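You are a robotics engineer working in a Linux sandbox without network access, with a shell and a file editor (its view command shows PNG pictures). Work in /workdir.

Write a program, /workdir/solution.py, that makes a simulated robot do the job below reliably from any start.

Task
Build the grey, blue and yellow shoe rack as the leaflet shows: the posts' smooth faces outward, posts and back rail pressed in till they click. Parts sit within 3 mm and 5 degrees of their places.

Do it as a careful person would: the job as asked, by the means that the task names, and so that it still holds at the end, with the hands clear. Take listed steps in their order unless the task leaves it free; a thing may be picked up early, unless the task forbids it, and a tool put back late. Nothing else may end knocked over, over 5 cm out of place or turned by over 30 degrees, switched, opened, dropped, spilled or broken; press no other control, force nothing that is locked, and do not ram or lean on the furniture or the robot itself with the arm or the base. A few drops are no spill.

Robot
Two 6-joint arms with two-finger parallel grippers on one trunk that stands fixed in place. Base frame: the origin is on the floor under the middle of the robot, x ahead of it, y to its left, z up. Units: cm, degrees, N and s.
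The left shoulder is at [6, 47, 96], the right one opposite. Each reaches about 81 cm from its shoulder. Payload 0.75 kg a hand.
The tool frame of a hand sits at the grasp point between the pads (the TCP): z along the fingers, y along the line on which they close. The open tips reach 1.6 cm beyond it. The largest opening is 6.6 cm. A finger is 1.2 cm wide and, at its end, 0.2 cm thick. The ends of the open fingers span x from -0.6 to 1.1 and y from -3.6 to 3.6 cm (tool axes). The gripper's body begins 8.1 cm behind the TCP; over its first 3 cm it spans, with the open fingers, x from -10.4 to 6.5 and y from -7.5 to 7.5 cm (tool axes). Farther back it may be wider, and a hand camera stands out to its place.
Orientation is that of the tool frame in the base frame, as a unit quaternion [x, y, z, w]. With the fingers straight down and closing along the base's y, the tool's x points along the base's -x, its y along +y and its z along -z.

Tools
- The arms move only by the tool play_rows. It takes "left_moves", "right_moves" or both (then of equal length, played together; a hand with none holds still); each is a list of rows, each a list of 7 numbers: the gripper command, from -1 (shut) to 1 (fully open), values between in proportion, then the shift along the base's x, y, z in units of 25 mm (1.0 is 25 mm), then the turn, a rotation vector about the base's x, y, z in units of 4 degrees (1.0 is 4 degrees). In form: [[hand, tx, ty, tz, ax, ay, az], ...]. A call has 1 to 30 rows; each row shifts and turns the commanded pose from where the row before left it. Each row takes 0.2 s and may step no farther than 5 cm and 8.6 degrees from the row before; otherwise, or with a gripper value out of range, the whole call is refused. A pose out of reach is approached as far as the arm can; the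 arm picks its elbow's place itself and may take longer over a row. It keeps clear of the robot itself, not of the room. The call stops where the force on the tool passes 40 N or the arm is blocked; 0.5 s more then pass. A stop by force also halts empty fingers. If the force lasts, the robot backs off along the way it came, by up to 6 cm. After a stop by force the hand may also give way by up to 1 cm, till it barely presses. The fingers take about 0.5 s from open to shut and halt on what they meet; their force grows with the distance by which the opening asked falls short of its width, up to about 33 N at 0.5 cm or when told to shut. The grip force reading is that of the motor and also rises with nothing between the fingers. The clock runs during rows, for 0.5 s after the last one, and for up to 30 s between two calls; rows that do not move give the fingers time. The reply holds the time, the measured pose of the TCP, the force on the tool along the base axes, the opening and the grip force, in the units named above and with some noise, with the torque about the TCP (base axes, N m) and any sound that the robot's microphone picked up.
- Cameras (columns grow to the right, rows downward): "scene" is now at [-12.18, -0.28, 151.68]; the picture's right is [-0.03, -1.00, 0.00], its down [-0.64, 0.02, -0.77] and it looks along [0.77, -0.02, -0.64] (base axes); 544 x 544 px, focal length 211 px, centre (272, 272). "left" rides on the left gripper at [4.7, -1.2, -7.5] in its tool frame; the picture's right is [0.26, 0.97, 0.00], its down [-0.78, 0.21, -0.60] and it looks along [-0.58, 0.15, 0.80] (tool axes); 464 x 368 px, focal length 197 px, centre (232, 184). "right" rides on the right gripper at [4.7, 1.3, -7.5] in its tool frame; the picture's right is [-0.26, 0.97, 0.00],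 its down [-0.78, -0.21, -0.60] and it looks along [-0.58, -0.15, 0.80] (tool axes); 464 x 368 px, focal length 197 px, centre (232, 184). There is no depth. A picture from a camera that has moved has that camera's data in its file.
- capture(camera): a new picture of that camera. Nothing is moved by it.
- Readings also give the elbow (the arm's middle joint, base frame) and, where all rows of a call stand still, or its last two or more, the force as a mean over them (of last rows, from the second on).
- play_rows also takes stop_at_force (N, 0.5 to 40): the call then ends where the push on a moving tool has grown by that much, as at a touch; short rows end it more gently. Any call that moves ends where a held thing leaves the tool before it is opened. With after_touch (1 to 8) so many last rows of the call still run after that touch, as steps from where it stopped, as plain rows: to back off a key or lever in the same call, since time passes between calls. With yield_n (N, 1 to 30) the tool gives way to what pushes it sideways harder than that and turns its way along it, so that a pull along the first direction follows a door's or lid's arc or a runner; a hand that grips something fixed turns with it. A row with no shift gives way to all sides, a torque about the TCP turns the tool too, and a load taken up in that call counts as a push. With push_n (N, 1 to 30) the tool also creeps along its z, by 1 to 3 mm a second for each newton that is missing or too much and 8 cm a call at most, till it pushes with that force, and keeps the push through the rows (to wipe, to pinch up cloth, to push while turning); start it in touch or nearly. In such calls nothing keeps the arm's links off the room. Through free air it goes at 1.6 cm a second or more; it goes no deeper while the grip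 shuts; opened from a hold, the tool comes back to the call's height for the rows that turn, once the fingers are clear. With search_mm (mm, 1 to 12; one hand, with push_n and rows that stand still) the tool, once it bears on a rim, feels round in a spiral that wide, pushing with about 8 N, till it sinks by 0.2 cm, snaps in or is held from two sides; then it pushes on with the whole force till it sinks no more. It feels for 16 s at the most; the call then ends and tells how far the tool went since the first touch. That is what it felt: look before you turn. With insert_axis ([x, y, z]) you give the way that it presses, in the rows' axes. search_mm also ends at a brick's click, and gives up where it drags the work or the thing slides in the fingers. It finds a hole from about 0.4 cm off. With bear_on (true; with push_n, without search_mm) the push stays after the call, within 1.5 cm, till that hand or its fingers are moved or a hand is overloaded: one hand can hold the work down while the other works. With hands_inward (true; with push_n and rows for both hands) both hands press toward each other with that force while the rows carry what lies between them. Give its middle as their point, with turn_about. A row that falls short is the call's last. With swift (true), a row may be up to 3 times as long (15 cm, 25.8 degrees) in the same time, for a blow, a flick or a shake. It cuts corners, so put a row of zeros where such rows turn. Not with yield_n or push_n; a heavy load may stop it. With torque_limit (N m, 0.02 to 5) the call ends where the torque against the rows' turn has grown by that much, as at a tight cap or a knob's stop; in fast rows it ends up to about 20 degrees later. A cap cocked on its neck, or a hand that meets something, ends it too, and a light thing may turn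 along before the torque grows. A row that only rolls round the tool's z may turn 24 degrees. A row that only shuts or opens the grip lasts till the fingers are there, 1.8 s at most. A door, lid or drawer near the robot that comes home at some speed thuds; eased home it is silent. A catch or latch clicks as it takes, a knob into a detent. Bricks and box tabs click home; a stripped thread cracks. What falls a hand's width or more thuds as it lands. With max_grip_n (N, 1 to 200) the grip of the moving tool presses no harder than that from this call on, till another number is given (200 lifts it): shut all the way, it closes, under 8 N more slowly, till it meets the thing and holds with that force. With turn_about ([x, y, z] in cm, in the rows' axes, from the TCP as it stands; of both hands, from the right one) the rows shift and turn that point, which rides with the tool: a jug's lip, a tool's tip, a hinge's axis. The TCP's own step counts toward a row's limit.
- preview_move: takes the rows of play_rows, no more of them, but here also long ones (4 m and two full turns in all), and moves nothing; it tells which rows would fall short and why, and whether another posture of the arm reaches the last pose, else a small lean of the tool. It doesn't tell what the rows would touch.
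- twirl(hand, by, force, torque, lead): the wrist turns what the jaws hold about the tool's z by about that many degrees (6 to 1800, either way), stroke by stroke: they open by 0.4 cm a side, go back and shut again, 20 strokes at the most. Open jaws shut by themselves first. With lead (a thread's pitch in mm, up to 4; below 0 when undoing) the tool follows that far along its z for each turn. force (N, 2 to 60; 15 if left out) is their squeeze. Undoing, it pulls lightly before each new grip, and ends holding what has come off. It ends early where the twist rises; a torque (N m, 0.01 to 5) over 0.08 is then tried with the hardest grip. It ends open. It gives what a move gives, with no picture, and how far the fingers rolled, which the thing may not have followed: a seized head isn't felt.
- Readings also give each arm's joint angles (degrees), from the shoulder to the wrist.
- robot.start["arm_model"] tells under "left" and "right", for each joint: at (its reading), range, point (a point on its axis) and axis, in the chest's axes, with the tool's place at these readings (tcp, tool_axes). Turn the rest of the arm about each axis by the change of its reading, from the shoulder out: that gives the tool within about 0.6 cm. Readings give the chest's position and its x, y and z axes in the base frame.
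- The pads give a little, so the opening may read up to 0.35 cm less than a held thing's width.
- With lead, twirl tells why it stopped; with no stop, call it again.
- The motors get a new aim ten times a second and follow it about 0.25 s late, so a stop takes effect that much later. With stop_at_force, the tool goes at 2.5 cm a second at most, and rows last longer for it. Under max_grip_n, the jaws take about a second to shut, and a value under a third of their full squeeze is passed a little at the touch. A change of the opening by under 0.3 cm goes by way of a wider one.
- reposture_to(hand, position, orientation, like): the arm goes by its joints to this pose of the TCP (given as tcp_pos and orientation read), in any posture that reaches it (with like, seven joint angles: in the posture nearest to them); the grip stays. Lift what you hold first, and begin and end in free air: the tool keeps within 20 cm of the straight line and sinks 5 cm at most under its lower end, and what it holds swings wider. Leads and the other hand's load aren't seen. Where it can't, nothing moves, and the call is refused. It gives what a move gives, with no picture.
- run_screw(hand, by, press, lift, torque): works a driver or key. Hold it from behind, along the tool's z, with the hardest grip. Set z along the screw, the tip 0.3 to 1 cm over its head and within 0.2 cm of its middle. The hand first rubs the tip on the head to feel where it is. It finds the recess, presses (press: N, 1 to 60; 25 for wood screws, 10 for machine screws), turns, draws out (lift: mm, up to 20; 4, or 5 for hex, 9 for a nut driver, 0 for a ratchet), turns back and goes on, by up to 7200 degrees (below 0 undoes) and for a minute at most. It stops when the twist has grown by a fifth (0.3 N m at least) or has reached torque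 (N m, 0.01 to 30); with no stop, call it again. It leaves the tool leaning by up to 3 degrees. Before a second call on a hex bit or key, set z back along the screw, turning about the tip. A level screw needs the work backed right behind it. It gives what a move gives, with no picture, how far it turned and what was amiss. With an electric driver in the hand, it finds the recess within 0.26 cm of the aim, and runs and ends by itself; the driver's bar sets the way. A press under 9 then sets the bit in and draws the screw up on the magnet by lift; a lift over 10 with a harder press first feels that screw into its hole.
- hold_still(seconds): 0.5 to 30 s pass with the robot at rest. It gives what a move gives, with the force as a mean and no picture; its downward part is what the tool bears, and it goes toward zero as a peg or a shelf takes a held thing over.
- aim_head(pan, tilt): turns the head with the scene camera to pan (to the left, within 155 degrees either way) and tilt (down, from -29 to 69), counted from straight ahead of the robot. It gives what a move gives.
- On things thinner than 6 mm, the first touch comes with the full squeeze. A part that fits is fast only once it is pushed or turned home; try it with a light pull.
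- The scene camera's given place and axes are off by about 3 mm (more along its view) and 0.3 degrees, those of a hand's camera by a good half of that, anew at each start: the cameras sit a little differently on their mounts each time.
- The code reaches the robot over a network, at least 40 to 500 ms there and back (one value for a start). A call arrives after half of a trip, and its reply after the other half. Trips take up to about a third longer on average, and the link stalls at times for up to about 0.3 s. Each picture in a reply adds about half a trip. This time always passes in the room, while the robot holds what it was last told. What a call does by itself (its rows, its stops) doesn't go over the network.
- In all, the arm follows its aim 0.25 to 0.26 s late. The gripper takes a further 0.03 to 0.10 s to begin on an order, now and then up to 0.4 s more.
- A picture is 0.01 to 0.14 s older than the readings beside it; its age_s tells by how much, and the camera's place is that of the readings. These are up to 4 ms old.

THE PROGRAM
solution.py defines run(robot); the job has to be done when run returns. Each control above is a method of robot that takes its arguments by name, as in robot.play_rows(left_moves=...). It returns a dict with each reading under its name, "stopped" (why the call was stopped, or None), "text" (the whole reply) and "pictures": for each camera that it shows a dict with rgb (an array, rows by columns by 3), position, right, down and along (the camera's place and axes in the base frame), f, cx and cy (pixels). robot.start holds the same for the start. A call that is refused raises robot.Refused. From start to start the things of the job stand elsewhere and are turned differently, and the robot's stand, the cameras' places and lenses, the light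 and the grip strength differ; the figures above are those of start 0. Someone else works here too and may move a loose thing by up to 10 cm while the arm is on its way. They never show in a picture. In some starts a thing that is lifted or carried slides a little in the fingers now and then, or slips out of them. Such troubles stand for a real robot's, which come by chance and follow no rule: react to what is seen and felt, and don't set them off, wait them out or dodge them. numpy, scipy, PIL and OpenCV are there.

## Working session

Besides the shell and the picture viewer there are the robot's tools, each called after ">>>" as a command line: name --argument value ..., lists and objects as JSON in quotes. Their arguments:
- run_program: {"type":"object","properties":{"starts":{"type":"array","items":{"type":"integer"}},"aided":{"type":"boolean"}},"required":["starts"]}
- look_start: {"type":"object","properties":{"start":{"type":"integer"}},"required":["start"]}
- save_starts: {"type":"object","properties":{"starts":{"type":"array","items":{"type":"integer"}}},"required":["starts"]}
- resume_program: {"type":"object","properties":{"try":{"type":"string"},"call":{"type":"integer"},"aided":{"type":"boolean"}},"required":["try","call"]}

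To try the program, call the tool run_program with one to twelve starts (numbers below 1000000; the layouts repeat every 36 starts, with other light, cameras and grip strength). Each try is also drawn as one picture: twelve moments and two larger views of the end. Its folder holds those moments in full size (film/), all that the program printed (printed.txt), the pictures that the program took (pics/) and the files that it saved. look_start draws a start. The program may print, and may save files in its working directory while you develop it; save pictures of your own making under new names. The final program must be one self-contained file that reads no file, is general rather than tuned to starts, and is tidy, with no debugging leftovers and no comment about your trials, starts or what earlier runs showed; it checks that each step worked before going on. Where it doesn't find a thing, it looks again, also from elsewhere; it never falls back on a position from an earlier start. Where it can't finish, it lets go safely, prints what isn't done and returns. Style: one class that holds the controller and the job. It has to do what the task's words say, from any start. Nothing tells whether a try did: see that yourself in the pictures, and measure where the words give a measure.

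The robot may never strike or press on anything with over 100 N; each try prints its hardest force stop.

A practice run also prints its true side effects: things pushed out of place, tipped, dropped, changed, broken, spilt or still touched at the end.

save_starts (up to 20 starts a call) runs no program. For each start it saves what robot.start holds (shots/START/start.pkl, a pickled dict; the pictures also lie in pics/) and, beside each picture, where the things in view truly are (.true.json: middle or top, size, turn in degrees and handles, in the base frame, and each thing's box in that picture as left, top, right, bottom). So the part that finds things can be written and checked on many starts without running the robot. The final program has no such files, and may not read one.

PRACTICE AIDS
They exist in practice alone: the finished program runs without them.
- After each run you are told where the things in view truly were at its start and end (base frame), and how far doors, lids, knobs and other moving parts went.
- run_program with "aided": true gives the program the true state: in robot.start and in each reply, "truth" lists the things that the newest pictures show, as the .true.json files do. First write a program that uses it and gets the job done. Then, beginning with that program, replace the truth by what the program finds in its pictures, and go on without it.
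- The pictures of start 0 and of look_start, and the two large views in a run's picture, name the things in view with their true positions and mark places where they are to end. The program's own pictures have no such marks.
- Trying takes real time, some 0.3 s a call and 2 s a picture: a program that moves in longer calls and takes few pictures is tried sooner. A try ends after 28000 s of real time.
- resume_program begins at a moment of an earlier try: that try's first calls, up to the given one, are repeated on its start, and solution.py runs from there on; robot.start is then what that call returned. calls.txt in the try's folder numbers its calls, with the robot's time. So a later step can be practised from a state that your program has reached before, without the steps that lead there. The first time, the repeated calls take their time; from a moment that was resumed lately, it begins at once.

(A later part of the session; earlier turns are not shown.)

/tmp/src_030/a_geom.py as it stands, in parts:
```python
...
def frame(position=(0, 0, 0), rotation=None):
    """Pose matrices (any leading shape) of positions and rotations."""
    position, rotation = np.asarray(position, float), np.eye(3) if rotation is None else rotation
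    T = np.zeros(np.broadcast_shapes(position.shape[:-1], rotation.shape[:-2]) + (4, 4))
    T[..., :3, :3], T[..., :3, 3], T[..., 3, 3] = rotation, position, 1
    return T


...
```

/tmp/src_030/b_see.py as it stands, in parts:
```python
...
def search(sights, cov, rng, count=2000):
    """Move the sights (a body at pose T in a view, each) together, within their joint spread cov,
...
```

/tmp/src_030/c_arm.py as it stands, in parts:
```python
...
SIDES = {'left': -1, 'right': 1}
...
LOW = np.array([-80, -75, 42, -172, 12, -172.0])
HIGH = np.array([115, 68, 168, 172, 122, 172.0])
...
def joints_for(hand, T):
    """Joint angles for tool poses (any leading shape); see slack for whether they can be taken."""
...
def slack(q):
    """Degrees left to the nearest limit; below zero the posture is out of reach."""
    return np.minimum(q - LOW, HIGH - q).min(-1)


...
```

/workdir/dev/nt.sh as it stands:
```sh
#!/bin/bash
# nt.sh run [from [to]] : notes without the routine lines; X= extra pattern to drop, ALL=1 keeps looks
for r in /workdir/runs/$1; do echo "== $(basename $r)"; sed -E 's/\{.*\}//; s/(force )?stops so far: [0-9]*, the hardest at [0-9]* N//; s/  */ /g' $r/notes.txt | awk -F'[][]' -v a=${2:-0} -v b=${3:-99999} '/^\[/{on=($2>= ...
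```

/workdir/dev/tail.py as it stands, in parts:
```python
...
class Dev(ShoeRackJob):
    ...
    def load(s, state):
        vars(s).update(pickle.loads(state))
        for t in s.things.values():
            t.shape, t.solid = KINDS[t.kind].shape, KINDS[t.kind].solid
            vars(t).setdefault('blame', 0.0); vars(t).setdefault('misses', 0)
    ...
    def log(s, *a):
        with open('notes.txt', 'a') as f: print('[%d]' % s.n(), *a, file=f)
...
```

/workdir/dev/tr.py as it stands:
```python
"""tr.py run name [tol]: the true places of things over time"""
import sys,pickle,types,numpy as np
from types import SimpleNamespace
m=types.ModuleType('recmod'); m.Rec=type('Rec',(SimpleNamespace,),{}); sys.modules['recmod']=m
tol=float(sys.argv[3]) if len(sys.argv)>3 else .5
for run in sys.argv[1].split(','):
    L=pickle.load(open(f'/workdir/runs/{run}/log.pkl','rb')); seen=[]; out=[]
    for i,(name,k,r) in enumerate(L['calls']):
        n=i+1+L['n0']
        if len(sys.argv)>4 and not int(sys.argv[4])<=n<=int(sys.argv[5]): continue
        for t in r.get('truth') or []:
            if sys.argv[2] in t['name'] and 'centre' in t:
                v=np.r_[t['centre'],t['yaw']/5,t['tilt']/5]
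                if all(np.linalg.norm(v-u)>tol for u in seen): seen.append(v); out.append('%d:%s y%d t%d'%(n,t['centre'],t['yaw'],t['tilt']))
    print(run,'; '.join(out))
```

```bash
cd /workdir && W=150 dev/nt.sh 036_start9 335 760
```

```text
== 036_start9
[336] MARK press blue corner post 1
[348] landed 0 [-0.09 -0.07 -0. ]
[360] landed 1 [ 0.02 0. -0. ]
[371] landed 2 [0.05 0.1 0. ]
[385] landed 3 [-0.14 0.22 0. ]
[397] landed 4 [-0.08 -0.07 -0. ]
[408] landed 5 [ 0.19 -0.21 -0. ]
[414] TROUBLE the blue corner post 1 does not go in
[414] MARK recover
[418] MARK mount blue corner post 1
[423] take left blue corner post 1 [-0.6 0.3 2.8] [ 0. 1. -0.3] 1.3 at [46. 2. 99.] [ 0.2 -0.5 -0.8]
[430] width 1.06
[430] MARK press blue corner post 1
[435] bearings yellow rail blue side post 1
[435] TRUTH blue corner post 1 known left off [-2.5 -1.6 0. ] tilt 13
[435] TRUTH yellow rail known None off [-2.1 -1.1 0.1] tilt 97
[436] TRUTH blue corner post 1 known left off [-1.5 -0.7 0. ] tilt 13
[436] TRUTH yellow rail known None off [-0.8 -0.1 0.1] tilt 97
[442] landed 0 [-0.04 -0.12 0. ]
[453] landed 1 [-0.03 0.03 0. ]
[464] landed 2 [ 0.02 0.08 -0. ]
[477] landed 3 [ 0.07 0.06 -0. ]
[488] TRUTH blue shelf known None off [-0.6 0.7 1.6] tilt 7
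[490] TROUBLE the grey shelf has been moved
[490] MARK recover
[493] base 0.99
[493] MARK mount blue corner post 1
[493] MARK press blue corner post 1
[498] TRUTH blue shelf known None off [-0.2 -0.3 -0.1] tilt 0
[505] landed 0 [ 0.13 0.01 -0. ]
[514] landed 1 [-0.1 0.03 0. ]
[526] landed 2 [-0.04 -0.01 0. ]
[540] landed 3 [ 0.03 -0.03 0. ]
[551] landed 4 [-0.03 0.06 0. ]
[561] landed 5 [ 0.09 -0.02 0. ]
[568] TROUBLE the blue corner post 1 does not go in
[568] MARK recover
[570] MARK mount blue corner post 1
[576] take right blue corner post 1 [-0.4 0. 12.5] [ 0. 0. -1.] 0.8 at [ 42. -11. 105.] [ 0.3 0.9 -0.4]
[585] width 3.0
[585] TROUBLE the right hand has missed the blue corner post 1
[585] MARK recover
[586] MARK mount blue corner post 1
[591] take right blue corner post 1 [-0.4 0. 12.5] [ 0. 0.2 -1. ] 0.8 at [ 43. -7. 100.] [ 0.2 0.9 -0.4]
[599] width 3.0
[599] TROUBLE the right hand has missed the blue corner post 1
[599] MARK recover
[600] MARK mount blue corner post 1
[605] take right blue corner post 1 [-0.4 0. 12.5] [-0. -0.2 -1. ] 0.8 at [ 39. -8. 103.] [ 0.2 0.9 -0.3]
[614] width 3.0
[614] TROUBLE the right hand has missed the blue corner post 1
[614] MARK recover
[615] MARK mount blue corner post 1
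[623] TROUBLE the blue corner post 1 has shifted in the fingers
[623] MARK recover
[632] inspect 0.8416489451920905 [0.17 1.44 0.8 ] [ 3.96 7.03 -5.95]
[632] MARK mount blue corner post 1
[632] MARK press blue corner post 1
[639] bearings yellow rail yellow shelf
[643] landed 0 [ 0.03 0.02 -0. ]
[652] TRUTH blue corner post 1 known left off [ 0. 0.3 -0.3] tilt 5
[655] landed 1 [ 0.17 0.01 -0. ]
[667] landed 2 [ 0.11 -0. -0. ]
[678] TRUTH grey shelf known None off [ 1.7 -0.8 -0. ] tilt 0
[678] TRUTH grey corner post 1 known None off [ 2.1 -1.1 0.1] tilt 0
[678] TRUTH grey corner post 2 known None off [ 1.3 -1.2 0. ] tilt 0
[678] TRUTH blue shelf known None off [ 1.7 -0.8 -0. ] tilt 0
[681] landed 3 [-0.17 -0.03 -0. ]
[693] landed 4 [ 0.2 -0.08 -0. ]
[705] landed 5 [-0.37 0.12 0. ]
[705] TROUBLE the blue corner post 1 does not go in
[705] MARK recover
[708] MARK mount blue corner post 1
[714] TRUTH grey side post 2 known None off [1.7 0.5 0. ] tilt 0
[714] take right blue corner post 1 [-0.6 -0.3 8. ] [-0. -1. -0.3] 1.3 at [ 47. -5. 107.] [-0.2 1. -0.1]
[723] width 3.48
[723] TROUBLE the right hand has missed the blue corner post 1
[723] MARK recover
[724] MARK mount blue corner post 1
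[729] TRUTH grey corner post 1 known None off [ 0.7 -0.5 0.1] tilt 0
[729] TRUTH blue corner post 1 known left off [-1.2 -1.3 0. ] tilt 21
[729] take right blue corner post 1 [-0.6 -0.3 8. ] [-0. -1. -0.] 1.3 at [ 45. 8. 105.] [0.2 1. 0. ]
[738] width 3.48
[738] TROUBLE the right hand has missed the blue corner post 1
[738] MARK aside blue corner post 1
[744] take right blue corner post 1 [-0.8 0. 8.8] [ 0.9 0. -0.5] 3.6 at [ 42. 4. 100.] [ 0.9 0.3 -0.3]
[753] width 5.81
[758] VERDICT 0.11/0.06/0 0.12/0.06/0 ? 0.22/0.06/0 0.10/-0.03/0
```

```bash
cd /workdir && ALL=1 W=190 dev/nt.sh 036_start9 320 415; ls runs/036_start9/dbg | grep jpg | awk -F. '$1>320' | tr '\n' ' '; cat dev/dv.py
```

```text
== 036_start9
[321] look left grey shelf n41 s0.93 (77 0.63) d[0.3, 0.0, 0.0, -0.0, 0.0, 0.1] blue shelf n342 s0.96 d[-0.0, -0.1, -0.2, -1.1, 0.7, 0.3]
[321] spiral [0. 0. 0.] [0.05 0.09 0. 0.05] [-0.08 0.01]
[324] look left grey shelf n40 s0.70 (74 0.63) d[0.2, -0.2, 0.0, 0.0, -0.0, -1.1] blue shelf n347 s0.96 d[-0.2, 0.2, -0.0, 0.0, 0.0, 0.9]
[324] released [ 0.02 0.04 -0.03 -0.01] [0.11 0.2 ]
[324] MARK mount blue corner post 1
[329] look right blue corner post 1 n251 s0.84 d[-0.0, 0.1, 0.1, 0.6, -0.6, -0.0]
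[329] take right blue corner post 1 [-0.8 0. 8.8] [-0.7 -0. -0.7] 3.6 at [ 35. -79. 75.] [ 0.3 0.6 -0.7]
[334] width 3.87
[336] look right blue corner post 1 n208 s0.76 d[-0.0, -0.1, 0.1, 0.2, -0.6, -0.0]
[336] MARK press blue corner post 1
[341] look left blue shelf n236 s0.87 (89 0.94) (81 0.72) (103 0.86) d[-0.2, 0.1, 0.0, 0.1, 0.0, 0.5] blue corner post 1 n123 s0.89 d[0.0, 0.0, 0.1, 0.1, -0.6, -0.5]
[345] look left blue shelf n211 s0.87 d[0.0, 0.1, -0.1, 0.1, 0.0, 0.0] blue corner post 1 n171 s0.72 d[-0.1, 0.0, 0.0, -0.1, 0.3, -0.4]
[348] landed 0 [-0.09 -0.07 -0. ]
[349] stroke [-0.5 -0.03 -1.1 ]
[351] upright [-0.99 -0.03 -1.4 ]
[353] upright [-1.51 -0.07 -1.42]
[355] look left blue shelf n159 s0.87 d[-0.1, -0.1, 0.0, -0.0, 0.0, 0.0] blue corner post 1 n164 s0.77 d[-0.1, -0.2, -0.2, -2.7, 3.0, -0.4]
[357] look left blue shelf n214 s0.84 d[0.1, 0.1, -0.1, 0.1, -0.0, -0.1] blue corner post 1 n178 s0.71 d[-0.0, 0.0, 0.0, -0.1, 0.1, 0.0]
[360] landed 1 [ 0.02 0. -0. ]
[361] stroke [-0.85 -0.01 -1.31]
[363] upright [-0.96 0.09 -1.49]
[365] upright [-1.52 0.07 -1.52]
[367] look left blue shelf n164 s0.85 d[0.1, 0.1, -0.0, 0.0, -0.0, 0.3] blue corner post 1 n176 s0.78 d[-0.1, -0.1, -0.0, -3.0, 3.0, -0.1]
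[369] look left blue shelf n210 s0.83 d[-0.0, 0.0, -0.0, 0.0, 0.0, -0.0] blue corner post 1 n183 s0.79 d[0.0, 0.0, 0.0, -0.1, -0.2, 0.0]
[371] landed 2 [0.05 0.1 0. ]
[372] stroke [-0.62 0.05 -1.21]
[374] upright [-0.95 0.08 -1.43]
[376] upright [-1.53 0.05 -1.53]
[378] look left blue shelf n163 s0.85 d[0.0, 0.0, -0.0, 0.0, -0.0, -0.0] blue corner post 1 n179 s0.65 d[-0.1, -0.1, -0.0, -1.4, 2.4, -0.6]
[382] look left blue shelf n123 s0.93 (73 0.61) (89 0.83) (72 0.96) d[0.0, -0.1, -0.0, -0.0, 0.1, 0.2] blue corner post 1 n127 s0.85 d[0.1, 0.1, 0.1, -0.6, 0.0, 0.3]
[385] landed 3 [-0.14 0.22 0. ]
[386] stroke [-0.74 0.07 -1.12]
[388] upright [-1. 0. -1.38]
[390] upright [-1.9 0.01 -1.46]
[392] look left blue shelf n139 s0.43 (73 0.69) (91 0.85) (74 0.91) d[0.2, 0.0, -0.0, -0.1, 0.1, 0.9] blue corner post 1 n99 s0.92 d[-0.0, -0.0, -0.1, -3.3, 2.0, 0.4]
[394] look left blue shelf n107 s0.91 (75 0.59) (90 0.85) (72 0.96) d[0.0, -0.0, 0.0, -0.0, 0.0, 0.1] blue corner post 1 n130 s0.85 d[0.0, 0.1, 0.2, -0.2, 0.5, -0.1]
[397] landed 4 [-0.08 -0.07 -0. ]
[398] stroke [-0.86 -0.2 -0.34]
[399] stroke [-0.71 -0.16 -0.36]
[401] upright [-0.26 -0.19 0.02]
[403] look left blue shelf n111 s0.84 (75 0.63) (88 0.84) (72 0.96) d[-0.1, -0.2, 0.0, 0.0, -0.0, 0.5] blue corner post 1 n121 s0.83 d[-0.1, -0.1, -0.1, -3.6, 2.5, -0.9]
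[404] play right right hand out of reach, approached as far as the arm can: row 1 (row 1: the arm can't take that pose from this posture; short by 0.8 cm and 2.0 degrees)
[405] look left blue shelf n104 s0.94 (73 0.66) (86 0.87) (72 0.96) d[0.0, -0.0, 0.0, 0.0, 0.0, -0.0] blue corner post 1 n121 s0.78 d[0.0, -0.0, 0.0, -0.1, 0.0, -0.2]
[406] play right right hand out of reach, approached as far as the arm can: row 1 (row 1: the arm can't take that pose from this posture; short by 0.4 cm and 1.0 degrees)
[407] play right right hand out of reach, approached as far as the arm can: row 1 (row 1: the arm can't take that pose from this posture; short by 0.5 cm and 1.0 degrees)
[408] landed 5 [ 0.19 -0.21 -0. ]
[409] stroke [-0.55 -0.21 -0.43]
[410] stroke [-0.82 -0.17 -0.49]
[412] upright [-1.12 -0.2 0.71]
[414] look left blue shelf n150 s0.71 (81 0.62) (85 0.84) (72 0.94) d[0.0, -0.0, -0.0, -0.0, 0.0, -0.0] blue corner post 1 n123 s0.61 d[-0.2, -0.4, -0.2, -5.0, 3.3, -0.8]
[414] TROUBLE the blue corner post 1 does not go in
[414] MARK recover
321.jpg 324.jpg 329.jpg 336.jpg 341.jpg 345.jpg 355.jpg 357.jpg 367.jpg 369.jpg 378.jpg 382.jpg 392.jpg 394.jpg 403.jpg 405.jpg 414.jpg 422.jpg 423.jpg 435.jpg 436.jpg 437.jpg 440.jpg 449.jpg 451.jpg 460.jpg 462.jpg 471.jpg 475.jpg 486.jpg 488.jpg 489.jpg 490.jpg 498.jpg 502.jpg 510.jpg 512.jpg 521.jpg 523.jpg 533.jpg 537.jpg 547.jpg 549.jpg 556.jpg 558.jpg 568.jpg 576.jpg 591.jpg 605.jpg 621.jpg 622.jpg 623.jpg 627.jpg 629.jpg 631.jpg 636.jpg 639.jpg 640.jpg 650.jpg 652.jpg 662.jpg 664.jpg 674.jpg 677.jpg 678.jpg 688.jpg 690.jpg 700.jpg 702.jpg 714.jpg 729.jpg 744.jpg """dv.py run n1,n2,... cols [zoom cx cy]: montage of debug pictures"""
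import cv2,sys,numpy as np,glob
ims=[]
for a in sys.argv[2].split(','):
    run,a=a.split(':') if ':' in a else (sys.argv[1],a)
    raw=a.endswith('r'); a=a.rstrip('r')
    f=f'/workdir/runs/{run}/dbg/{int(a):03d}.png' if raw else f'/workdir/runs/{run}/dbg/{int(a):03d}.jpg'
    im=cv2.imread(f)
    if im is None: print('no',f); continue
    if im.shape[0]>400: im=cv2.resize(im[110:326,136:408],(464,368),interpolation=cv2.INTER_CUBIC)
    else: im=np.ascontiguousarray(im[::-1,::-1])
    if len(sys.argv)>4:
        z=float(sys.argv[4]); c=(float(sys.argv[5]),float(sys.argv[6])) if len(sys.argv)>5 else (232,240)
        im=cv2.resize(cv2.getRectSubPix(im,(int(464/z),int(368/z)),c),(464,368),interpolation=cv2.INTER_CUBIC)
    cv2.putText(im,a,(5,20),0,0.6,(0,255,0),2); ims.append(im)
cols=int(sys.argv[3])
while len(ims)%cols: ims.append(np.zeros_like(ims[0]))
cv2.imwrite('/tmp/m.png',np.vstack([np.hstack(ims[i:i+cols]) for i in range(0,len(ims),cols)]))
```

```bash
cd /workdir && python3 dev/dv.py 036_start9 345r,345,355,382r,382,392,440,449,475 3 1.5 232 190
```

```text
(no output)
```

View /tmp/m.png

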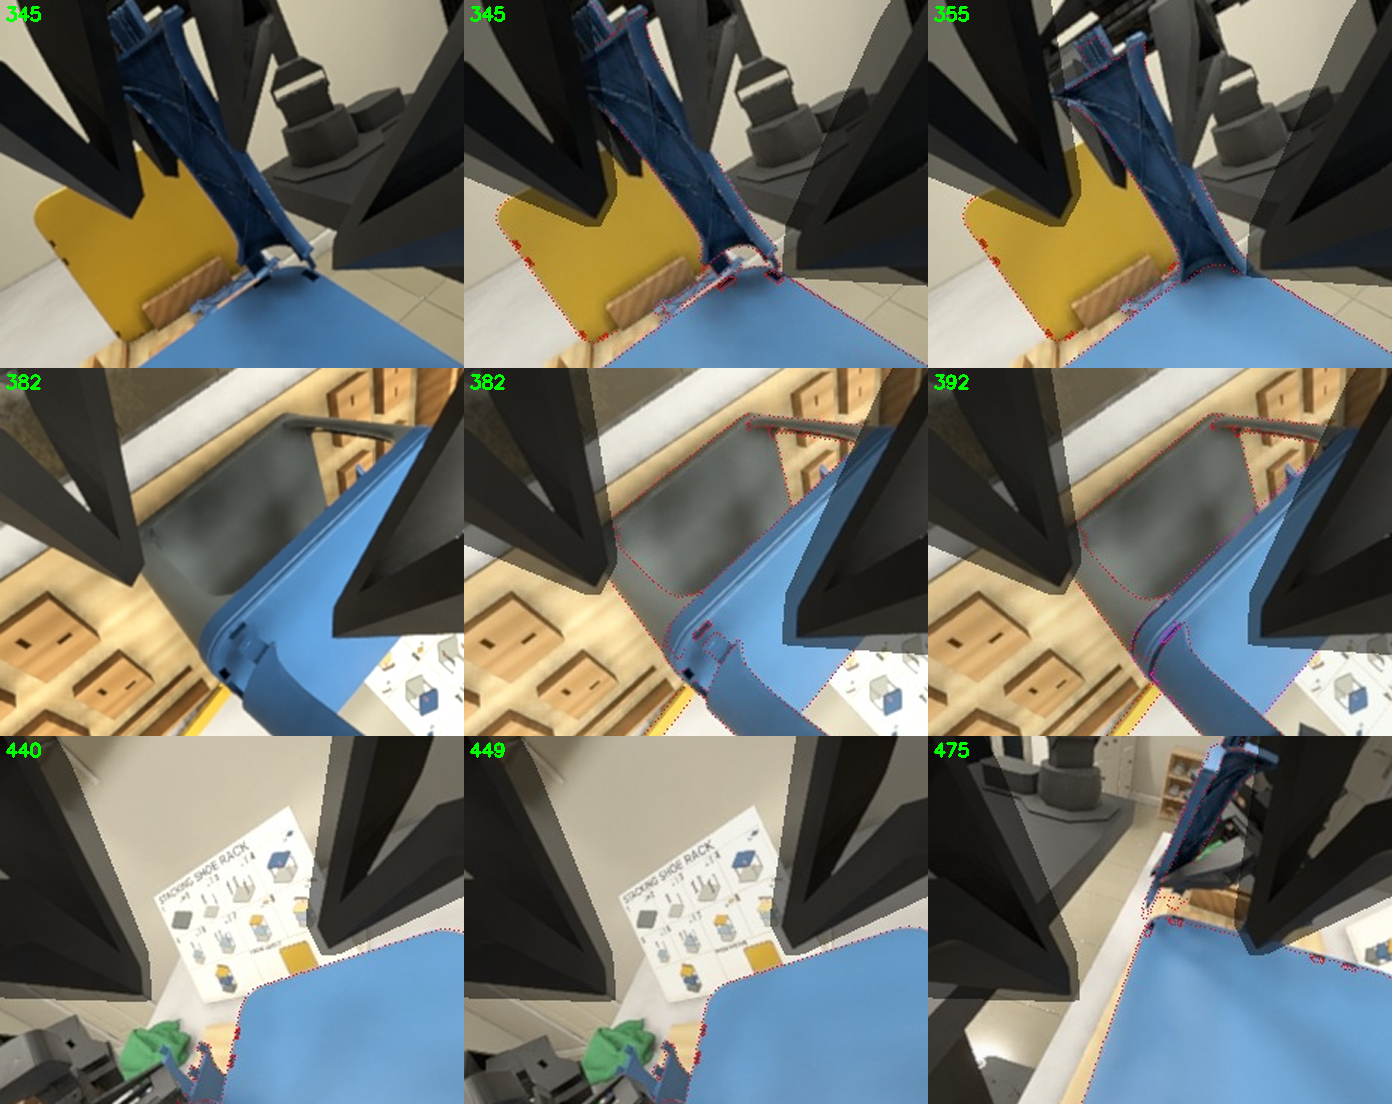

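```bash
cd /workdir && cat dev/cl.py; python3 dev/cl.py 036_start9 346 357;  python3 dev/tr.py 036_start9 "blue corner" 0.3 | awk '$1>325 && $1<500' | cut -c1-120 | head -50; ALL=1 W=190 dev/nt.sh 036_start9 430 490
```

```text
"""cl.py run from to: the calls of a run"""
import sys,pickle,types,numpy as np
from types import SimpleNamespace
m=types.ModuleType('recmod'); m.Rec=type('Rec',(SimpleNamespace,),{}); sys.modules['recmod']=m
np.set_printoptions(precision=1,suppress=True,linewidth=170)
L=pickle.load(open(f'/workdir/runs/{sys.argv[1]}/log.pkl','rb')); n0=L['n0']
for i,(name,k,r) in enumerate(L['calls']):
    n=i+1+n0
    if not int(sys.argv[2])<=n<=int(sys.argv[3]): continue
    if name!='play_rows': print(n,name,*k.values()); continue
    for h in ('left','right'):
        if h+'_moves' in k:
            M=np.array(k[h+'_moves']); o={a[:8]:b for a,b in k.items() if 'moves' not in a and a!='insert_axis'}
            print(n,h[0],len(M),'g%.1f'%M[-1,0],'d',M[:,1:4].sum(0)*2.5,'t',(M[:,4:].sum(0)*4).round(),o or '','->',np.array(r[h+'_tcp_pos']),'F',np.array(r[h+'_ft_force']).round(),'w',r[h+'_width'],(r['stopped'] or '')[:60],r.get('heard') or '')
346 r 3 g-1.0 d [ 0.2 -0.4  1. ] t [ 2. -1.  0.]  -> [ 34.7 -12.7 102.5] F [5. 6. 1.] w 3.87  
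347 r 3 g-1.0 d [-0.2  0.5 -0.9] t [-1.  1.  0.]  -> [ 34.6 -12.8 102. ] F [-2. -4. -0.] w 3.87  
348 r 5 g-1.0 d [ 0.1 -0.2 -0.8] t [0. 0. 0.]  -> [ 34.6 -12.6 101.8] F [1. 1. 4.] w 3.87  
349 r 7 g-1.0 d [0.7 0.4 0.5] t [ 0. -0. -0.] {'push_n': 3} -> [ 35.1 -12.1 100.7] F [-0.  1.  4.] w 3.87  
350 r 19 g-1.0 d [-1.9 -1.2  0.6] t [ 9. -8.  1.] {'push_n': 3} -> [ 33.7 -13.4 100.5] F [4. 2. 6.] w 3.87  
351 r 3 g-1.0 d [-0. -0. -0.] t [-0.  0. -0.] {'push_n': 5} -> [ 33.7 -13.3 100.5] F [3. 1. 7.] w 3.87  
352 r 5 g-1.0 d [ 0.4  0.5 -0.5] t [-2.  1. -0.] {'push_n': 8} -> [ 34.1 -12.9 100.5] F [-3. -4. 10.] w 3.87  
353 r 3 g-1.0 d [ 0. -0. -0.] t [-0.  0. -0.] {'push_n': 10} -> [ 34.2 -12.8 100.5] F [-2. -3. 12.] w 3.87  
354 r 7 g-1.0 d [-0.1 -0.1  3.3] t [ 1. -1. -0.]  -> [ 33.8 -13.3 101. ] F [ 0.  1. -5.] w 3.87  
355 capture left
356 r 5 g-1.0 d [1.1 0.3 1. ] t [-5.  5. -0.]  -> [ 34.3 -12.8 102.9] F [-4. -4. -4.] w 3.87  
357 capture left
== 036_start9
[430] width 1.06
[430] MARK press blue corner post 1
[431] play right right hand out of reach, approached as far as the arm can: row 5 (row 5: joint 6 at its end (1 is at the shoulder); short by 3.5 cm and 5.0 degrees)
[434] play right right hand out of reach, approached as far as the arm can: row 1 (row 1: joint 6 at its end (1 is at the shoulder); short by 1.0 cm and 2.0 degrees)
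[435] bearings yellow rail blue side post 1
[435] look right blue shelf n229 s0.49 (7 0.57) (0 0.00) d[0.2, 0.0, -0.0, -0.0, 0.1, -0.1] blue corner post 1 n55 s0.31 d[-0.0, -0.1, -0.1, 1.1, -0.3, -0.1]
[435] TRUTH blue corner post 1 known left off [-2.5 -1.6 0. ] tilt 13
[435] TRUTH yellow rail known None off [-2.1 -1.1 0.1] tilt 97
[436] look right blue shelf n190 s0.89 d[0.2, 0.3, -0.2, -0.2, 0.1, 0.5] blue corner post 1 n47 s0.44 d[-0.1, -0.1, -0.1, 0.6, -0.4, -0.5]
[436] TRUTH blue corner post 1 known left off [-1.5 -0.7 0. ] tilt 13
[436] TRUTH yellow rail known None off [-0.8 -0.1 0.1] tilt 97
[437] look right blue shelf n227 s0.94 (35 0.66) d[0.0, -0.0, -0.0, -0.1, 0.0, -0.1] blue corner post 1 n31 s0.86 d[-0.8, 0.1, -0.1, -9.5, -1.5, -3.0]
[439] play right right hand out of reach, approached as far as the arm can: row 1 (row 1: joint 6 at its end (1 is at the shoulder); short by 0.9 cm and 2.0 degrees)
[440] look right blue shelf n226 s0.94 (36 0.50) d[0.0, -0.0, -0.0, -0.0, 0.0, -0.0] blue corner post 1 n29 s0.83 d[-0.1, -0.2, -0.0, 1.3, 0.6, -0.8]
[442] landed 0 [-0.04 -0.12 0. ]
[443] stroke [-0.19 0.02 -0.52]
[445] upright [-0.48 0.43 -0.53]
[447] upright [-0.52 0.52 -0.62]
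[449] look right blue shelf n226 s0.94 d[0.2, -0.1, 0.0, -0.0, 0.0, -0.2] blue corner post 1 n3 s0.00 d[-0.0, -0.0, -0.0, 0.1, 0.0, -0.0]
[451] look right blue shelf n229 s0.90 d[-0.0, 0.0, 0.0, 0.0, 0.0, -0.2] blue corner post 1 n29 s0.73 d[-0.1, -0.1, -0.2, 2.6, -1.1, -0.5]
[453] landed 1 [-0.03 0.03 0. ]
[454] stroke [-0.09 0.1 -0.72]
[456] upright [-0.55 0.33 -0.62]
[458] upright [-0.58 0.53 -0.82]
[460] look right blue shelf n227 s0.95 d[0.3, -0.1, 0.0, 0.0, 0.0, -0.4] blue corner post 1 n7 s0.57 d[0.0, -0.0, -0.0, 0.1, 0.3, -0.1]
[462] look right blue shelf n227 s0.95 d[0.0, -0.0, 0.0, -0.0, 0.0, -0.0] blue corner post 1 n38 s0.61 d[-0.3, -0.1, -0.1, 1.6, -2.5, -1.5]
[464] landed 2 [ 0.02 0.08 -0. ]
[465] stroke [ 0.1 0.01 -1.72]
[467] upright [-0.66 0.08 -1.74]
[469] upright [-0.7 0.1 -1.74]
[471] look right blue shelf n210 s0.94 d[0.7, -0.8, -0.0, -0.0, 0.0, -0.0] blue corner post 1 n10 s0.90 d[-0.0, 0.0, 0.0, -0.1, -0.5, 0.0]
[474] play right right hand out of reach, approached as far as the arm can: row 1 (row 1: joint 4 at its end (1 is at the shoulder); short by 0.7 cm and 5.0 degrees)
[475] look right blue shelf n211 s0.72 d[0.2, -0.3, -0.3, -0.4, 0.3, -0.7] blue corner post 1 n174 s0.64 d[0.1, -0.0, 0.1, -0.9, 1.8, 0.2]
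[477] landed 3 [ 0.07 0.06 -0. ]
[478] stroke [-0.19 0.04 -0.5 ]
[479] stroke [-0.53 0.19 -0.6 ]
[480] stroke [-0.76 0.03 -1.08]
[482] upright [-1.2 -0. -1.63]
[484] upright [-1.39 -0.01 -1.64]
[486] look right blue shelf n165 s0.84 d[0.6, -0.0, 0.1, 0.1, -0.1, -1.3] blue corner post 1 n123 s0.60 d[-0.1, -0.0, -0.0, 0.3, -1.1, -0.1]
[488] look right blue shelf n208 s0.05 d[0.0, 0.0, 0.0, 0.0, 0.0, -0.0] blue corner post 1 n163 s0.62 d[0.1, -0.2, 0.0, 1.5, 0.4, 0.5]
[488] TRUTH blue shelf known None off [-0.6 0.7 1.6] tilt 7
[489] look right blue shelf n201 s0.38 d[-0.5, 4.1, 0.0, 0.0, -0.0, -0.0] blue corner post 1 n155 s0.62 d[0.0, -0.0, 0.0, 0.2, 0.2, -0.1]
[490] look right blue shelf n197 s0.38 d[-0.5, 4.2, 0.0, 0.0, -0.0, -0.0] blue corner post 1 n153 s0.67 d[0.0, -0.0, 0.0, 0.1, 0.2, -0.1]
[490] TROUBLE the grey shelf has been moved
[490] MARK recover
```

```bash
cd /workdir && python3 - <<'E'
import sys,pickle,types,numpy as np
from types import SimpleNamespace
m=types.ModuleType('recmod'); m.Rec=type('Rec',(SimpleNamespace,),{}); sys.modules['recmod']=m
exec(open('src/a_geom.py').read()); exec(open('src/c_arm.py').read())
np.set_printoptions(precision=0,suppress=True,linewidth=170)
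L=pickle.load(open('runs/036_start9/log.pkl','rb'))
for n in (329,336,337,340,348,403,404,414,415,416,417,418,421,422,430,431,434,439,474,493,576,585):
    name,k,r=L['calls'][n-1]
    if 'right_tcp_pos' not in r: continue
    T=frame(r['right_tcp_pos'],Rotation.from_quat(r['right_orientation']).as_matrix())
    key=[x for x in r if 'right' in x and 'joint' in x][0]
    print(n,np.array(r[key]),joints_for('right',T))
import pickle
S=pickle.load(open('shots/29/start.pkl','rb'))
print([j['range'] for j in S['arm_model']['right']['joints']] if 'joints' in S['arm_model']['right'] else S['arm_model']['right'])
E
python3 dev/cl.py 036_start9 572 600; grep -c "out of reach" runs/036_*/notes.txt; python3 dev/dv.py 036_start9 576,591,605,714,729,744 3
```

```text
337 [ 49.  -4.   0. 105.  -3.  46.   5.] [ 49.  -4. 105.  -3.  47.   5.]
340 [ 50.  -5.   0. 105.  -4.  46.   4.] [ 50.  -5. 105.  -4.  46.   4.]
348 [ 52.  -3.   0. 108.  -5.  40.   7.] [ 52.  -3. 108.  -5.  40.   7.]
404 [ 52. -12.   0. 131. -70.   3.  69.] [ 52. -12. 131. -71.   3.  70.]
415 [ 50. -15.   0. 132.   1.  -1.  -3.] [  50.  -15.  132. -173.    1.  172.]
416 [ 50. -15.   0. 131.  -0.  -2.  -2.] [  50.  -15.  131. -178.    2.  176.]
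417 [ 50. -15.   0. 131.  -1.  -2.  -2.] [ 50. -15. 131. 179.   2. 179.]
418 [ 50. -15.   0. 131.  -1.  -2.  -1.] [  50.  -15.  131.  174.    2. -176.]
421 [  41.   29.    0.   74. -130.  -32.  168.] [ 41.  29.  74.  50.  32. -11.]
430 [  39.   21.    0.   81. -128.  -35.  166.] [ 39.  21.  81.  52.  35. -14.]
431 [  32.    8.    0.   84. -144.  -58.  175.] [32.  7. 84. 36. 58. -5.]
434 [  33.    7.    0.   84. -144.  -59.  175.] [33.  7. 84. 36. 59. -5.]
439 [  34.    7.    0.   84. -145.  -59.  176.] [34.  7. 84. 35. 59. -5.]
474 [  51.   11.    0.   83. -175.  -69.  110.] [ 51.  11.  83.   5.  69. -70.]
585 [  18.  -14.    0.   87. -169. -105.  175.] [ 18. -14.  87.  11. 105.  -5.]
{'at': [61.52, 22.78, 0.0, 60.44, 0.05, 97.96, 61.16], 'range': [[-175.0, 175.0], [-104.0, 70.0], [0.0, 0.0], [2.0, 178.0], [-175.0, 175.0], [-105.0, 126.0], [-175.0, 175.0]], 'point': [[6.0, -47.0, -4.81], [6.0, -47.0, 0.0], [6.0, -47.0, 0.0], [14.16, -31.96, 25.35], [23.63, -14.51, 27.71], [28.37, -5.78, 28.89], [28.26, -5.97, 18.42]], 'axis': [[0.0, 0.0, 1.0], [-0.8789, 0.4769, 0.0], [0.0, 0.0, 0.0], [-0.8789, 0.4769, 0.0], [0.4736, 0.8728, 0.118], [-0.879, 0.4768, 0.0008], [-0.0106, -0.0178, -0.9998]], 'slides': [False, False, False, False, False, False, False], 'tcp': [28.16, -6.14, 8.92], 'tool_axes': [[-0.9999, -0.0054, 0.0099], [-0.0056, 0.9998, -0.0177], [-0.0098, -0.0178, -0.9998]]}
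572 l 30 g-1.0 d [1.8 0.8 7.4] t [ 95. -85.   2.]  -> [ 37.8   6.9 107.2] F [-4.  7. -1.] w 1.01  
573 l 6 g-1.0 d [ 7.6 -6.7 -5.7] t [-5. -3. -2.]  -> [ 45.   -0.3 101.3] F [-6.  9.  0.] w 1.01  
574 r 2 g-0.1 d [0. 0. 0.] t [0. 0. 0.]  -> [ 29.8 -35.4 114. ] F [4. 2. 4.] w 3.0  
575 r 17 g-0.1 d [10.4 21.5 -9.1] t [ 62.  41. -55.]  -> [ 30.3 -34.  113.3] F [0. 1. 2.] w 3.0  
576 capture right
577 r 30 g-0.1 d [ 9.4 19.4 -7.8] t [ 56.  26. -61.]  -> [ 30.4 -34.  113.3] F [0. 2. 4.] w 3.0  
578 r 3 g-0.1 d [ 0.3  0.6 -0.3] t [ 2.  1. -2.]  -> [ 30.5 -33.8 113.1] F [-1.  0.  2.] w 3.0  
579 r 30 g-0.1 d [ 9.5 19.9 -7.9] t [ 56.  27. -63.]  -> [ 30.7 -33.9 113. ] F [-1.  0.  2.] w 3.0  
580 r 2 g-0.1 d [0. 0. 0.] t [0. 0. 0.]  -> [ 30.7 -33.9 113. ] F [0. 1. 2.] w 3.0  
581 r 30 g-0.1 d [10.3 23.6 -9.4] t [ 56.  27. -62.] {'stop_at_': 15} -> [ 30.8 -33.9 112.9] F [1. 1. 3.] w 3.0  
582 r 2 g-0.1 d [0. 0. 0.] t [0. 0. 0.] {'stop_at_': 15} -> [ 30.8 -33.9 112.9] F [0. 1. 1.] w 3.0  
583 r 30 g-0.1 d [10.2 23.5 -9.2] t [ 56.  27. -62.]  -> [ 30.8 -33.9 112.9] F [1. 2. 3.] w 3.0  
584 r 2 g-0.1 d [0. 0. 0.] t [0. 0. 0.]  -> [ 30.9 -33.9 112.9] F [-1. -0.  1.] w 3.0  
585 r 5 g-0.1 d [ 0.4 -1.1  4.8] t [ 0. -0. -1.]  -> [ 31.2 -34.8 115.7] F [-5. -1. -4.] w 3.0  
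586 r 8 g-0.1 d [-5.5 -5.   0.3] t [-11.  -1. -24.]  -> [ 31.2 -34.9 115.8] F [5. 2. 3.] w 3.0  
587 r 8 g-0.1 d [-4.8 -4.9  0. ] t [-11.  -0. -24.]  -> [ 31.2 -34.9 115.8] F [5. 4. 3.] w 3.0  
588 l 6 g-1.0 d [-1.3  4.5 -3.9] t [ 6.  8. 10.]  -> [44.1  4.1 97.8] F [ 1. -4. -0.] w 1.01  
589 r 2 g-0.1 d [0. 0. 0.] t [0. 0. 0.]  -> [ 31.2 -35.  115.8] F [4. 3. 4.] w 3.0  
590 r 16 g-0.1 d [ 10.6  24.8 -14.9] t [ 52.  46. -52.]  -> [ 31.9 -34.  115. ] F [-0.  0.  2.] w 3.0  
591 capture right
592 r 30 g-0.1 d [  9.5  23.9 -13.9] t [ 49.  32. -60.]  -> [ 32.  -33.8 114.8] F [2. 0. 3.] w 3.0  
593 r 1 g-0.1 d [0. 0. 0.] t [0. 0. 0.]  -> [ 32.  -33.8 114.8] F [1. 1. 2.] w 3.0  
594 r 30 g-0.1 d [  9.4  23.8 -13.8] t [ 48.  32. -61.]  -> [ 32.  -33.8 114.7] F [1. 1. 4.] w 3.0  
595 r 1 g-0.1 d [0. 0. 0.] t [0. 0. 0.]  -> [ 32.  -33.8 114.7] F [ 0. -0.  3.] w 3.0  
596 r 30 g-0.1 d [ 10.3  27.6 -14.9] t [ 49.  31. -60.] {'stop_at_': 15} -> [ 32.2 -33.8 114.5] F [1. 2. 3.] w 3.0  
597 r 1 g-0.1 d [0. 0. 0.] t [0. 0. 0.] {'stop_at_': 15} -> [ 32.2 -33.8 114.5] F [2. 2. 4.] w 3.0  
598 r 30 g-0.1 d [ 10.   27.5 -15. ] t [ 48.  32. -60.]  -> [ 32.2 -33.7 114.4] F [-2. -0.  1.] w 3.0  
599 r 5 g-0.1 d [ 0.4 -1.5  4.3] t [-0.  0. -1.]  -> [ 32.3 -34.5 115.5] F [-5. -1. -6.] w 3.0  
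600 r 8 g-0.1 d [-6.6 -5.3  0.5] t [-15.  -2. -22.]  -> [ 32.3 -34.6 115.5] F [2. 2. 1.] w 3.0  
runs/036_start11/notes.txt:28
runs/036_start12/notes.txt:0
runs/036_start19/notes.txt:2
runs/036_start2/notes.txt:0
runs/036_start21/notes.txt:0
runs/036_start25/notes.txt:0
runs/036_start26/notes.txt:0
runs/036_start29/notes.txt:0
runs/036_start32/notes.txt:15
runs/036_start5/notes.txt:0
runs/036_start7/notes.txt:0
runs/036_start9/notes.txt:57
```

View /tmp/m.png

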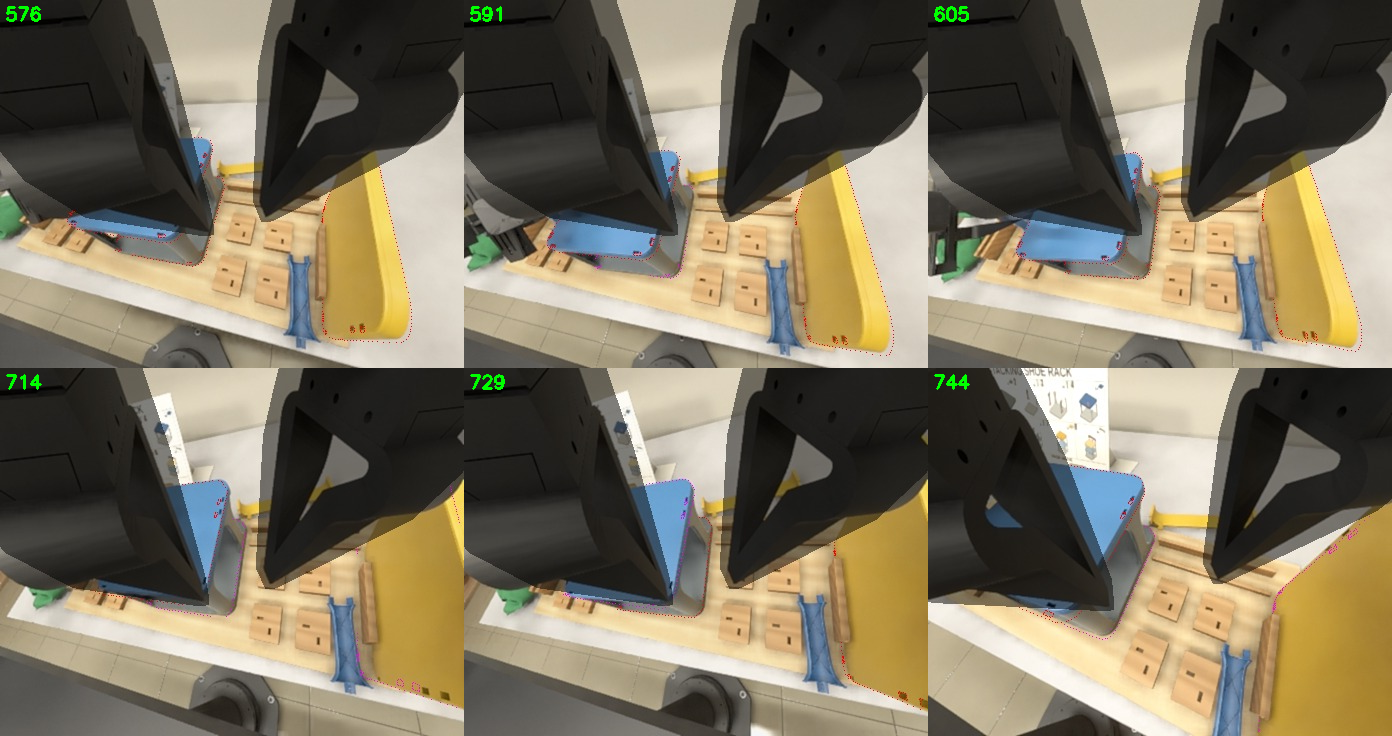

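```bash
cd /workdir && cat > dev/jq.py <<'E'
"""jq.py RUNGLOB: where the real posture differs from the model's, and the smallest slack"""
import sys,pickle,types,glob,numpy as np
from types import SimpleNamespace
m=types.ModuleType('recmod'); m.Rec=type('Rec',(SimpleNamespace,),{}); sys.modules['recmod']=m
exec(open('/workdir/src/a_geom.py').read()); exec(open('/workdir/src/c_arm.py').read())
np.set_printoptions(precision=0,suppress=True,linewidth=170)
for f in sorted(glob.glob(f'/workdir/runs/{sys.argv[1]}/log.pkl')):
    L=pickle.load(open(f,'rb')); out=[]; low={}
    for i,(name,k,r) in enumerate(L['calls']):
        for h in SIDES:
            if h+'_tcp_pos' not in r or h+'_moves' not in k: continue
            T=frame(r[h+'_tcp_pos'],Rotation.from_quat(r[h+'_orientation']).as_matrix())
            q=np.delete(r[[x for x in r if h in x and 'joint' in x][0]],2)
            if np.abs(q-joints_for(h,T)).max()>20: out.append((i+1+L['n0'],h[0]))
            if slack(q)<-3 and (h,np.minimum(q-LOW,HIGH-q).argmin()) not in low: low[h,np.minimum(q-LOW,HIGH-q).argmin()]=(i+1+L['n0'],q)
    print(f.split('/')[-2],'differs',out[:1],len(out),*['%s%d@%d %s'%(k[0][0],k[1]+1,*v) for k,v in low.items()])
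E
python3 dev/jq.py '03[06]_*'; grep "out of reach" runs/036_start{11,32,19}/notes.txt | sed -E 's/runs.036_//; s/.notes.txt//; s/\{.*\}//; s/hand out of reach, approached as far as the arm can//' | cut -c1-170 | awk 'NR%3==1'
```

```text
030_start0 differs [] 0 l4@237 [  51.   18.  145. -175.   60.  -14.] r3@278 [  39.   52.   38.   -5.   83. -139.]
030_start1 differs [] 0 r3@2 [ 54.  40.  20.   0. 122.  54.] l6@49 [ 48.  17.  73.  26.  34. 175.]
030_start11 differs [] 0 r3@2 [ 56.  45.  16.   0. 121.  55.]
030_start12 differs [] 0 l3@152 [ 36.  52.  36.  59. 111. 130.] r6@1227 [ 18.   1.  74.  70.  51. 175.]
030_start14 differs [] 0 r3@2 [ 55.  42.  17.   0. 122.  55.]
030_start19 differs [] 0 r3@338 [ 47.  38.  29. -10. 126.  85.]
030_start2 differs [] 0 l3@306 [ 52.  38.  37.  11.  96. -39.] r3@371 [   6.   59.   31.   38.  115. -123.]
030_start21 differs [] 0 r3@2 [ 54.  35.  28.   0. 118.  53.] l3@368 [ 51.  39.  30.  11. 124. -80.]
030_start4 differs [] 0 l6@517 [ 10.   3.  90.  84.  57. 175.]
030_start5 differs [] 0 r3@2 [ 54.  32.  33.   0. 116.  53.] l3@580 [ 50.  39.  33.  14. 122. 113.] r6@869 [  44.   13.  119.   35.   56. -175.]
030_start7 differs [] 0 r3@185 [ 71.  21.  29. -48.  58. 101.] l3@544 [ 62.  22.  36. -27.  78.  94.]
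030_start9 differs [] 0 l5@148 [ 27. -12.  58.  -7. 126.  25.] l3@214 [ 57.  63.  14.   3. 121. -79.]
036_start11 differs [] 0 r3@2 [ 56.  45.  16.   0. 121.  55.] r4@340 [  64.   38.  105. -175.   54.  -95.] r5@654 [  64.   22.   57. -149.    8.   17.]
036_start12 differs [] 0 l3@438 [ 48.  35.  37.  14. 119. -77.]
036_start19 differs [] 0 r3@383 [ -1.  38.  27.  -1. 118. -29.] l3@448 [ 53.  44.  39. -43.  78.  53.]
036_start2 differs [] 0 r3@328 [   7.   57.   36.   37.  113. -125.]
036_start21 differs [] 0 r3@2 [ 54.  34.  29.   0. 118.  53.] l3@345 [ 53.  38.  30.   2. 126. -80.]
036_start25 differs [] 0 l3@210 [ 52.  35.  38.  -1. 125. -77.] r3@461 [ 51.  31.  34. -13. 110. -12.]
036_start26 differs [] 0 r3@2 [ 54.  34.  31.   0. 117.  53.] l3@191 [ 50.  52.  33.   4. 111. -85.]
036_start29 differs [] 0 r3@315 [ 47.  35.  39. -18. 119. -62.]
036_start32 differs [] 0 r3@31 [-16.  37.  37.  60.  79. 175.]
036_start5 differs [] 0 r3@2 [ 54.  32.  33.   0. 116.  53.] l3@117 [ 47.  31.  31.  48. 124. -78.]
036_start7 differs [] 0 r3@37 [ 10.  37.  39.  33.  85. -22.] l3@339 [ 71.  27.  35.  10. 103.  17.]
036_start9 differs [(411, 'r')] 113 l3@225 [  53.   53.   36.  -28.   95. -133.] r5@373 [ 53. -10. 129. -37.   7.  38.]
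start11:[2] play right  right : row 3 (row 3: joint 5 at its end (1 is at the shoulder); short by 0.5 cm and 0.0 degrees)
start11:[352] play right  right : row 1 (row 1: joint 4 at its end (1 is at the shoulder); short by 1.4 cm and 3.0 degrees)
start11:[355] play right  right : row 1 (row 1: joint 4 at its end (1 is at the shoulder); short by 1.2 cm and 2.0 degrees)
start11:[362] play right  right : row 1 (row 1: joint 4 at its end (1 is at the shoulder); short by 0.4 cm and 2.0 degrees)
start11:[365] play right  right : row 1 (row 1: joint 4 at its end (1 is at the shoulder); short by 0.6 cm and 1.0 degrees)
start11:[374] play right  right : row 1 (row 1: joint 4 at its end (1 is at the shoulder); short by 0.6 cm and 2.0 degrees)
start11:[382] play right  right : row 1 (row 1: joint 4 at its end (1 is at the shoulder); short by 0.9 cm and 2.0 degrees)
start11:[388] play right  right : row 1 (row 1: joint 4 at its end (1 is at the shoulder); short by 0.6 cm and 2.0 degrees)
start11:[394] play right  right : row 1 (row 1: joint 4 at its end (1 is at the shoulder); short by 0.6 cm and 2.0 degrees)
start11:[402] play right  right : row 1 (row 1: joint 4 at its end (1 is at the shoulder); short by 0.2 cm and 0.0 degrees)
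start32:[220] play right  right : row 1 (row 1: the arm would meet the robot's body; short by 0.0 cm and 0.0 degrees)
start32:[230] play right  right : row 2 (row 2: the arm would meet the robot's body; short by 0.1 cm and 0.0 degrees)
start32:[233] play right  right : row 1 (row 1: the arm would meet the robot's body; short by 0.1 cm and 0.0 degrees)
start32:[243] play right  right : row 1 (row 1: the arm would meet the robot's body; short by 0.0 cm and 0.0 degrees)
start32:[246] play right  right : row 1 (row 1: the arm would meet the robot's body; short by 0.1 cm and 0.0 degrees)
```

```bash
cd /workdir && cat > dev/st.py <<'E'
"""st.py RUNGLOB: attempts per press, by grip"""
import sys,glob,re,collections
S=collections.defaultdict(list); V=len(sys.argv)>2
for f in sorted(glob.glob(f'/workdir/runs/{sys.argv[1]}/notes.txt')):
    grip=None; cur=None
    for l in open(f):
        m=re.match(r'\[(\d+)\] take (\w+) \w+ (\w+ ?\w*) ?\d? \[(.*?)\] \[(.*?)\] ([\d.]+)',l)
        if m: grip=(m[3].strip(),float(m[6]),round(float(m[4].split()[2])),abs(float(m[4].split()[1]))>1,tuple(round(float(v),1)+0 for v in m[5].split()))
        if 'MARK press' in l: cur=dict(g=grip,att=[],at=f.split('/')[-2]+l.split()[0],ok=False); S[grip[:4]].append(cur)
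        if cur is None: continue
        if 'landed' in l: cur['att'].append([])
        if ('stroke' in l or 'upright' in l) and cur['att']: cur['att'][-1].append(l.split()[1][0]+','.join('%.1f'%float(v) for v in re.search(r'\[([^\]]*)\]$',l.strip())[1].split()))
        if 'snap' in l and 'heard' in l: cur['ok']=True; cur=None
        elif 'TROUBLE' in l: cur=None
for g in sorted(S):
    print(g,' '.join('%d%s'%(len(c['att']),'' if c['ok'] else 'x') for c in S[g]))
    if V and eval(sys.argv[2]):
        for c in S[g]: print('     ',c['at'],c['g'][4],' | '.join(' '.join(a) for a in c['att'])[:230],'OK' if c['ok'] else 'FAIL')
E
python3 dev/st.py '03[06]_*' "g[0]=='corner post' and g[1]>3"
```

```text
('corner post', 0.8, 12, False) 1 1 1 1 5 1 1 1 1 1 1 1 1 3 1 3 1 1 0x 1 1 1 1 1 1 1 1 1 1 1 1 1 1 1 1 1 1 1 2 1 1 3 1 2 1 1 1 1 1 1 3 1 1 1 6x
('corner post', 0.8, 13, True) 9x
('corner post', 1.3, 3, False) 1 4x 6x
('corner post', 1.3, 5, False) 1 1 1 1 2 2 1 1 1 3 1 1 1 1 1
('corner post', 1.3, 8, False) 1 1 1 1 1 1 1 1 1 1 1
('corner post', 3.6, 3, False) 1
      036_start32[352] (-1.0, 0.0, 0.0) s0.0,0.0,-1.4 OK
('corner post', 3.6, 6, False) 1 1x 1 1 1
      030_start2[383] (-0.7, 0.0, -0.7) s-0.5,-0.2,-1.3 OK
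      036_start2[340] (-0.7, 0.0, -0.7) s-0.6,-0.0,-0.9 u-1.0,-0.1,-1.4 u-1.4,-0.1,-1.4 FAIL
      036_start2[364] (-0.7, 0.0, -0.7) s-0.5,-0.2,-1.3 OK
      036_start26[411] (-0.9, 0.0, 0.3) s-0.2,0.1,-1.3 OK
      036_start26[450] (-1.0, 0.0, 0.0) s-0.3,0.1,-1.4 OK
('corner post', 3.6, 9, False) 1 1 3 1 1 1 6x
      030_start1[334] (-0.7, 0.0, -0.7) s-0.5,-0.0,-1.3 OK
      030_start4[388] (-0.9, 0.0, 0.3) s-0.2,0.0,-1.3 OK
      030_start5[506] (-0.7, 0.0, -0.7) s-0.7,0.1,-0.2 s-0.6,-0.2,-0.7 u-0.8,-0.2,-1.4 u-1.3,-0.1,-1.5 | s-0.8,-0.0,-0.2 s-0.8,-0.0,-0.2 u-0.7,0.0,-0.0 | s-0.6,0.1,-1.0 OK
      036_start25[352] (-1.0, 0.0, 0.0) s-0.5,0.0,-1.4 OK
      036_start25[393] (-1.0, 0.0, 0.0) s-0.4,0.0,-1.3 u-0.8,0.1,-1.5 OK
      036_start9[194] (0.9, 0.0, -0.5) s0.6,0.0,-0.0 s0.3,0.0,-0.1 s-0.6,0.4,-1.2 OK
      036_start9[336] (-0.7, 0.0, -0.7) s-0.5,-0.0,-1.1 u-1.0,-0.0,-1.4 u-1.5,-0.1,-1.4 | s-0.8,-0.0,-1.3 u-1.0,0.1,-1.5 u-1.5,0.1,-1.5 | s-0.6,0.1,-1.2 u-0.9,0.1,-1.4 u-1.5,0.1,-1.5 | s-0.7,0.1,-1.1 u-1.0,0.0,-1.4 u-1.9,0.0,-1.5 | s-0.9,-0.2,-0.3 s-0.7,-0.2,-0.4 u-0.3, FAIL
('rail', 0.8, 3, False) 1 2 5 1 1 1 1 1 2 1 1 1 0x 1 1
('side post', 0.8, 8, False) 1 1 1 1 1 2 1 1 1 1 1 0x 1 1 1 2 1 1 2 1 1 1
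('side post', 0.8, 12, False) 2 0x 4 1 1 1 1 1 1 1 1 1 1 1 1 1 1 1 1 2 2 2 3 1 1 1 1 1 1 1 1 1 4 1 1 1 1
('side post', 0.8, 12, True) 1 1 2 1 1 1 1 3 1 1 1 1 1 1
('side post', 0.8, 13, False) 1
('side post', 0.8, 13, True) 1 1 2 1 1 1 1 1 1 1 4 1 1 1 1 1
```

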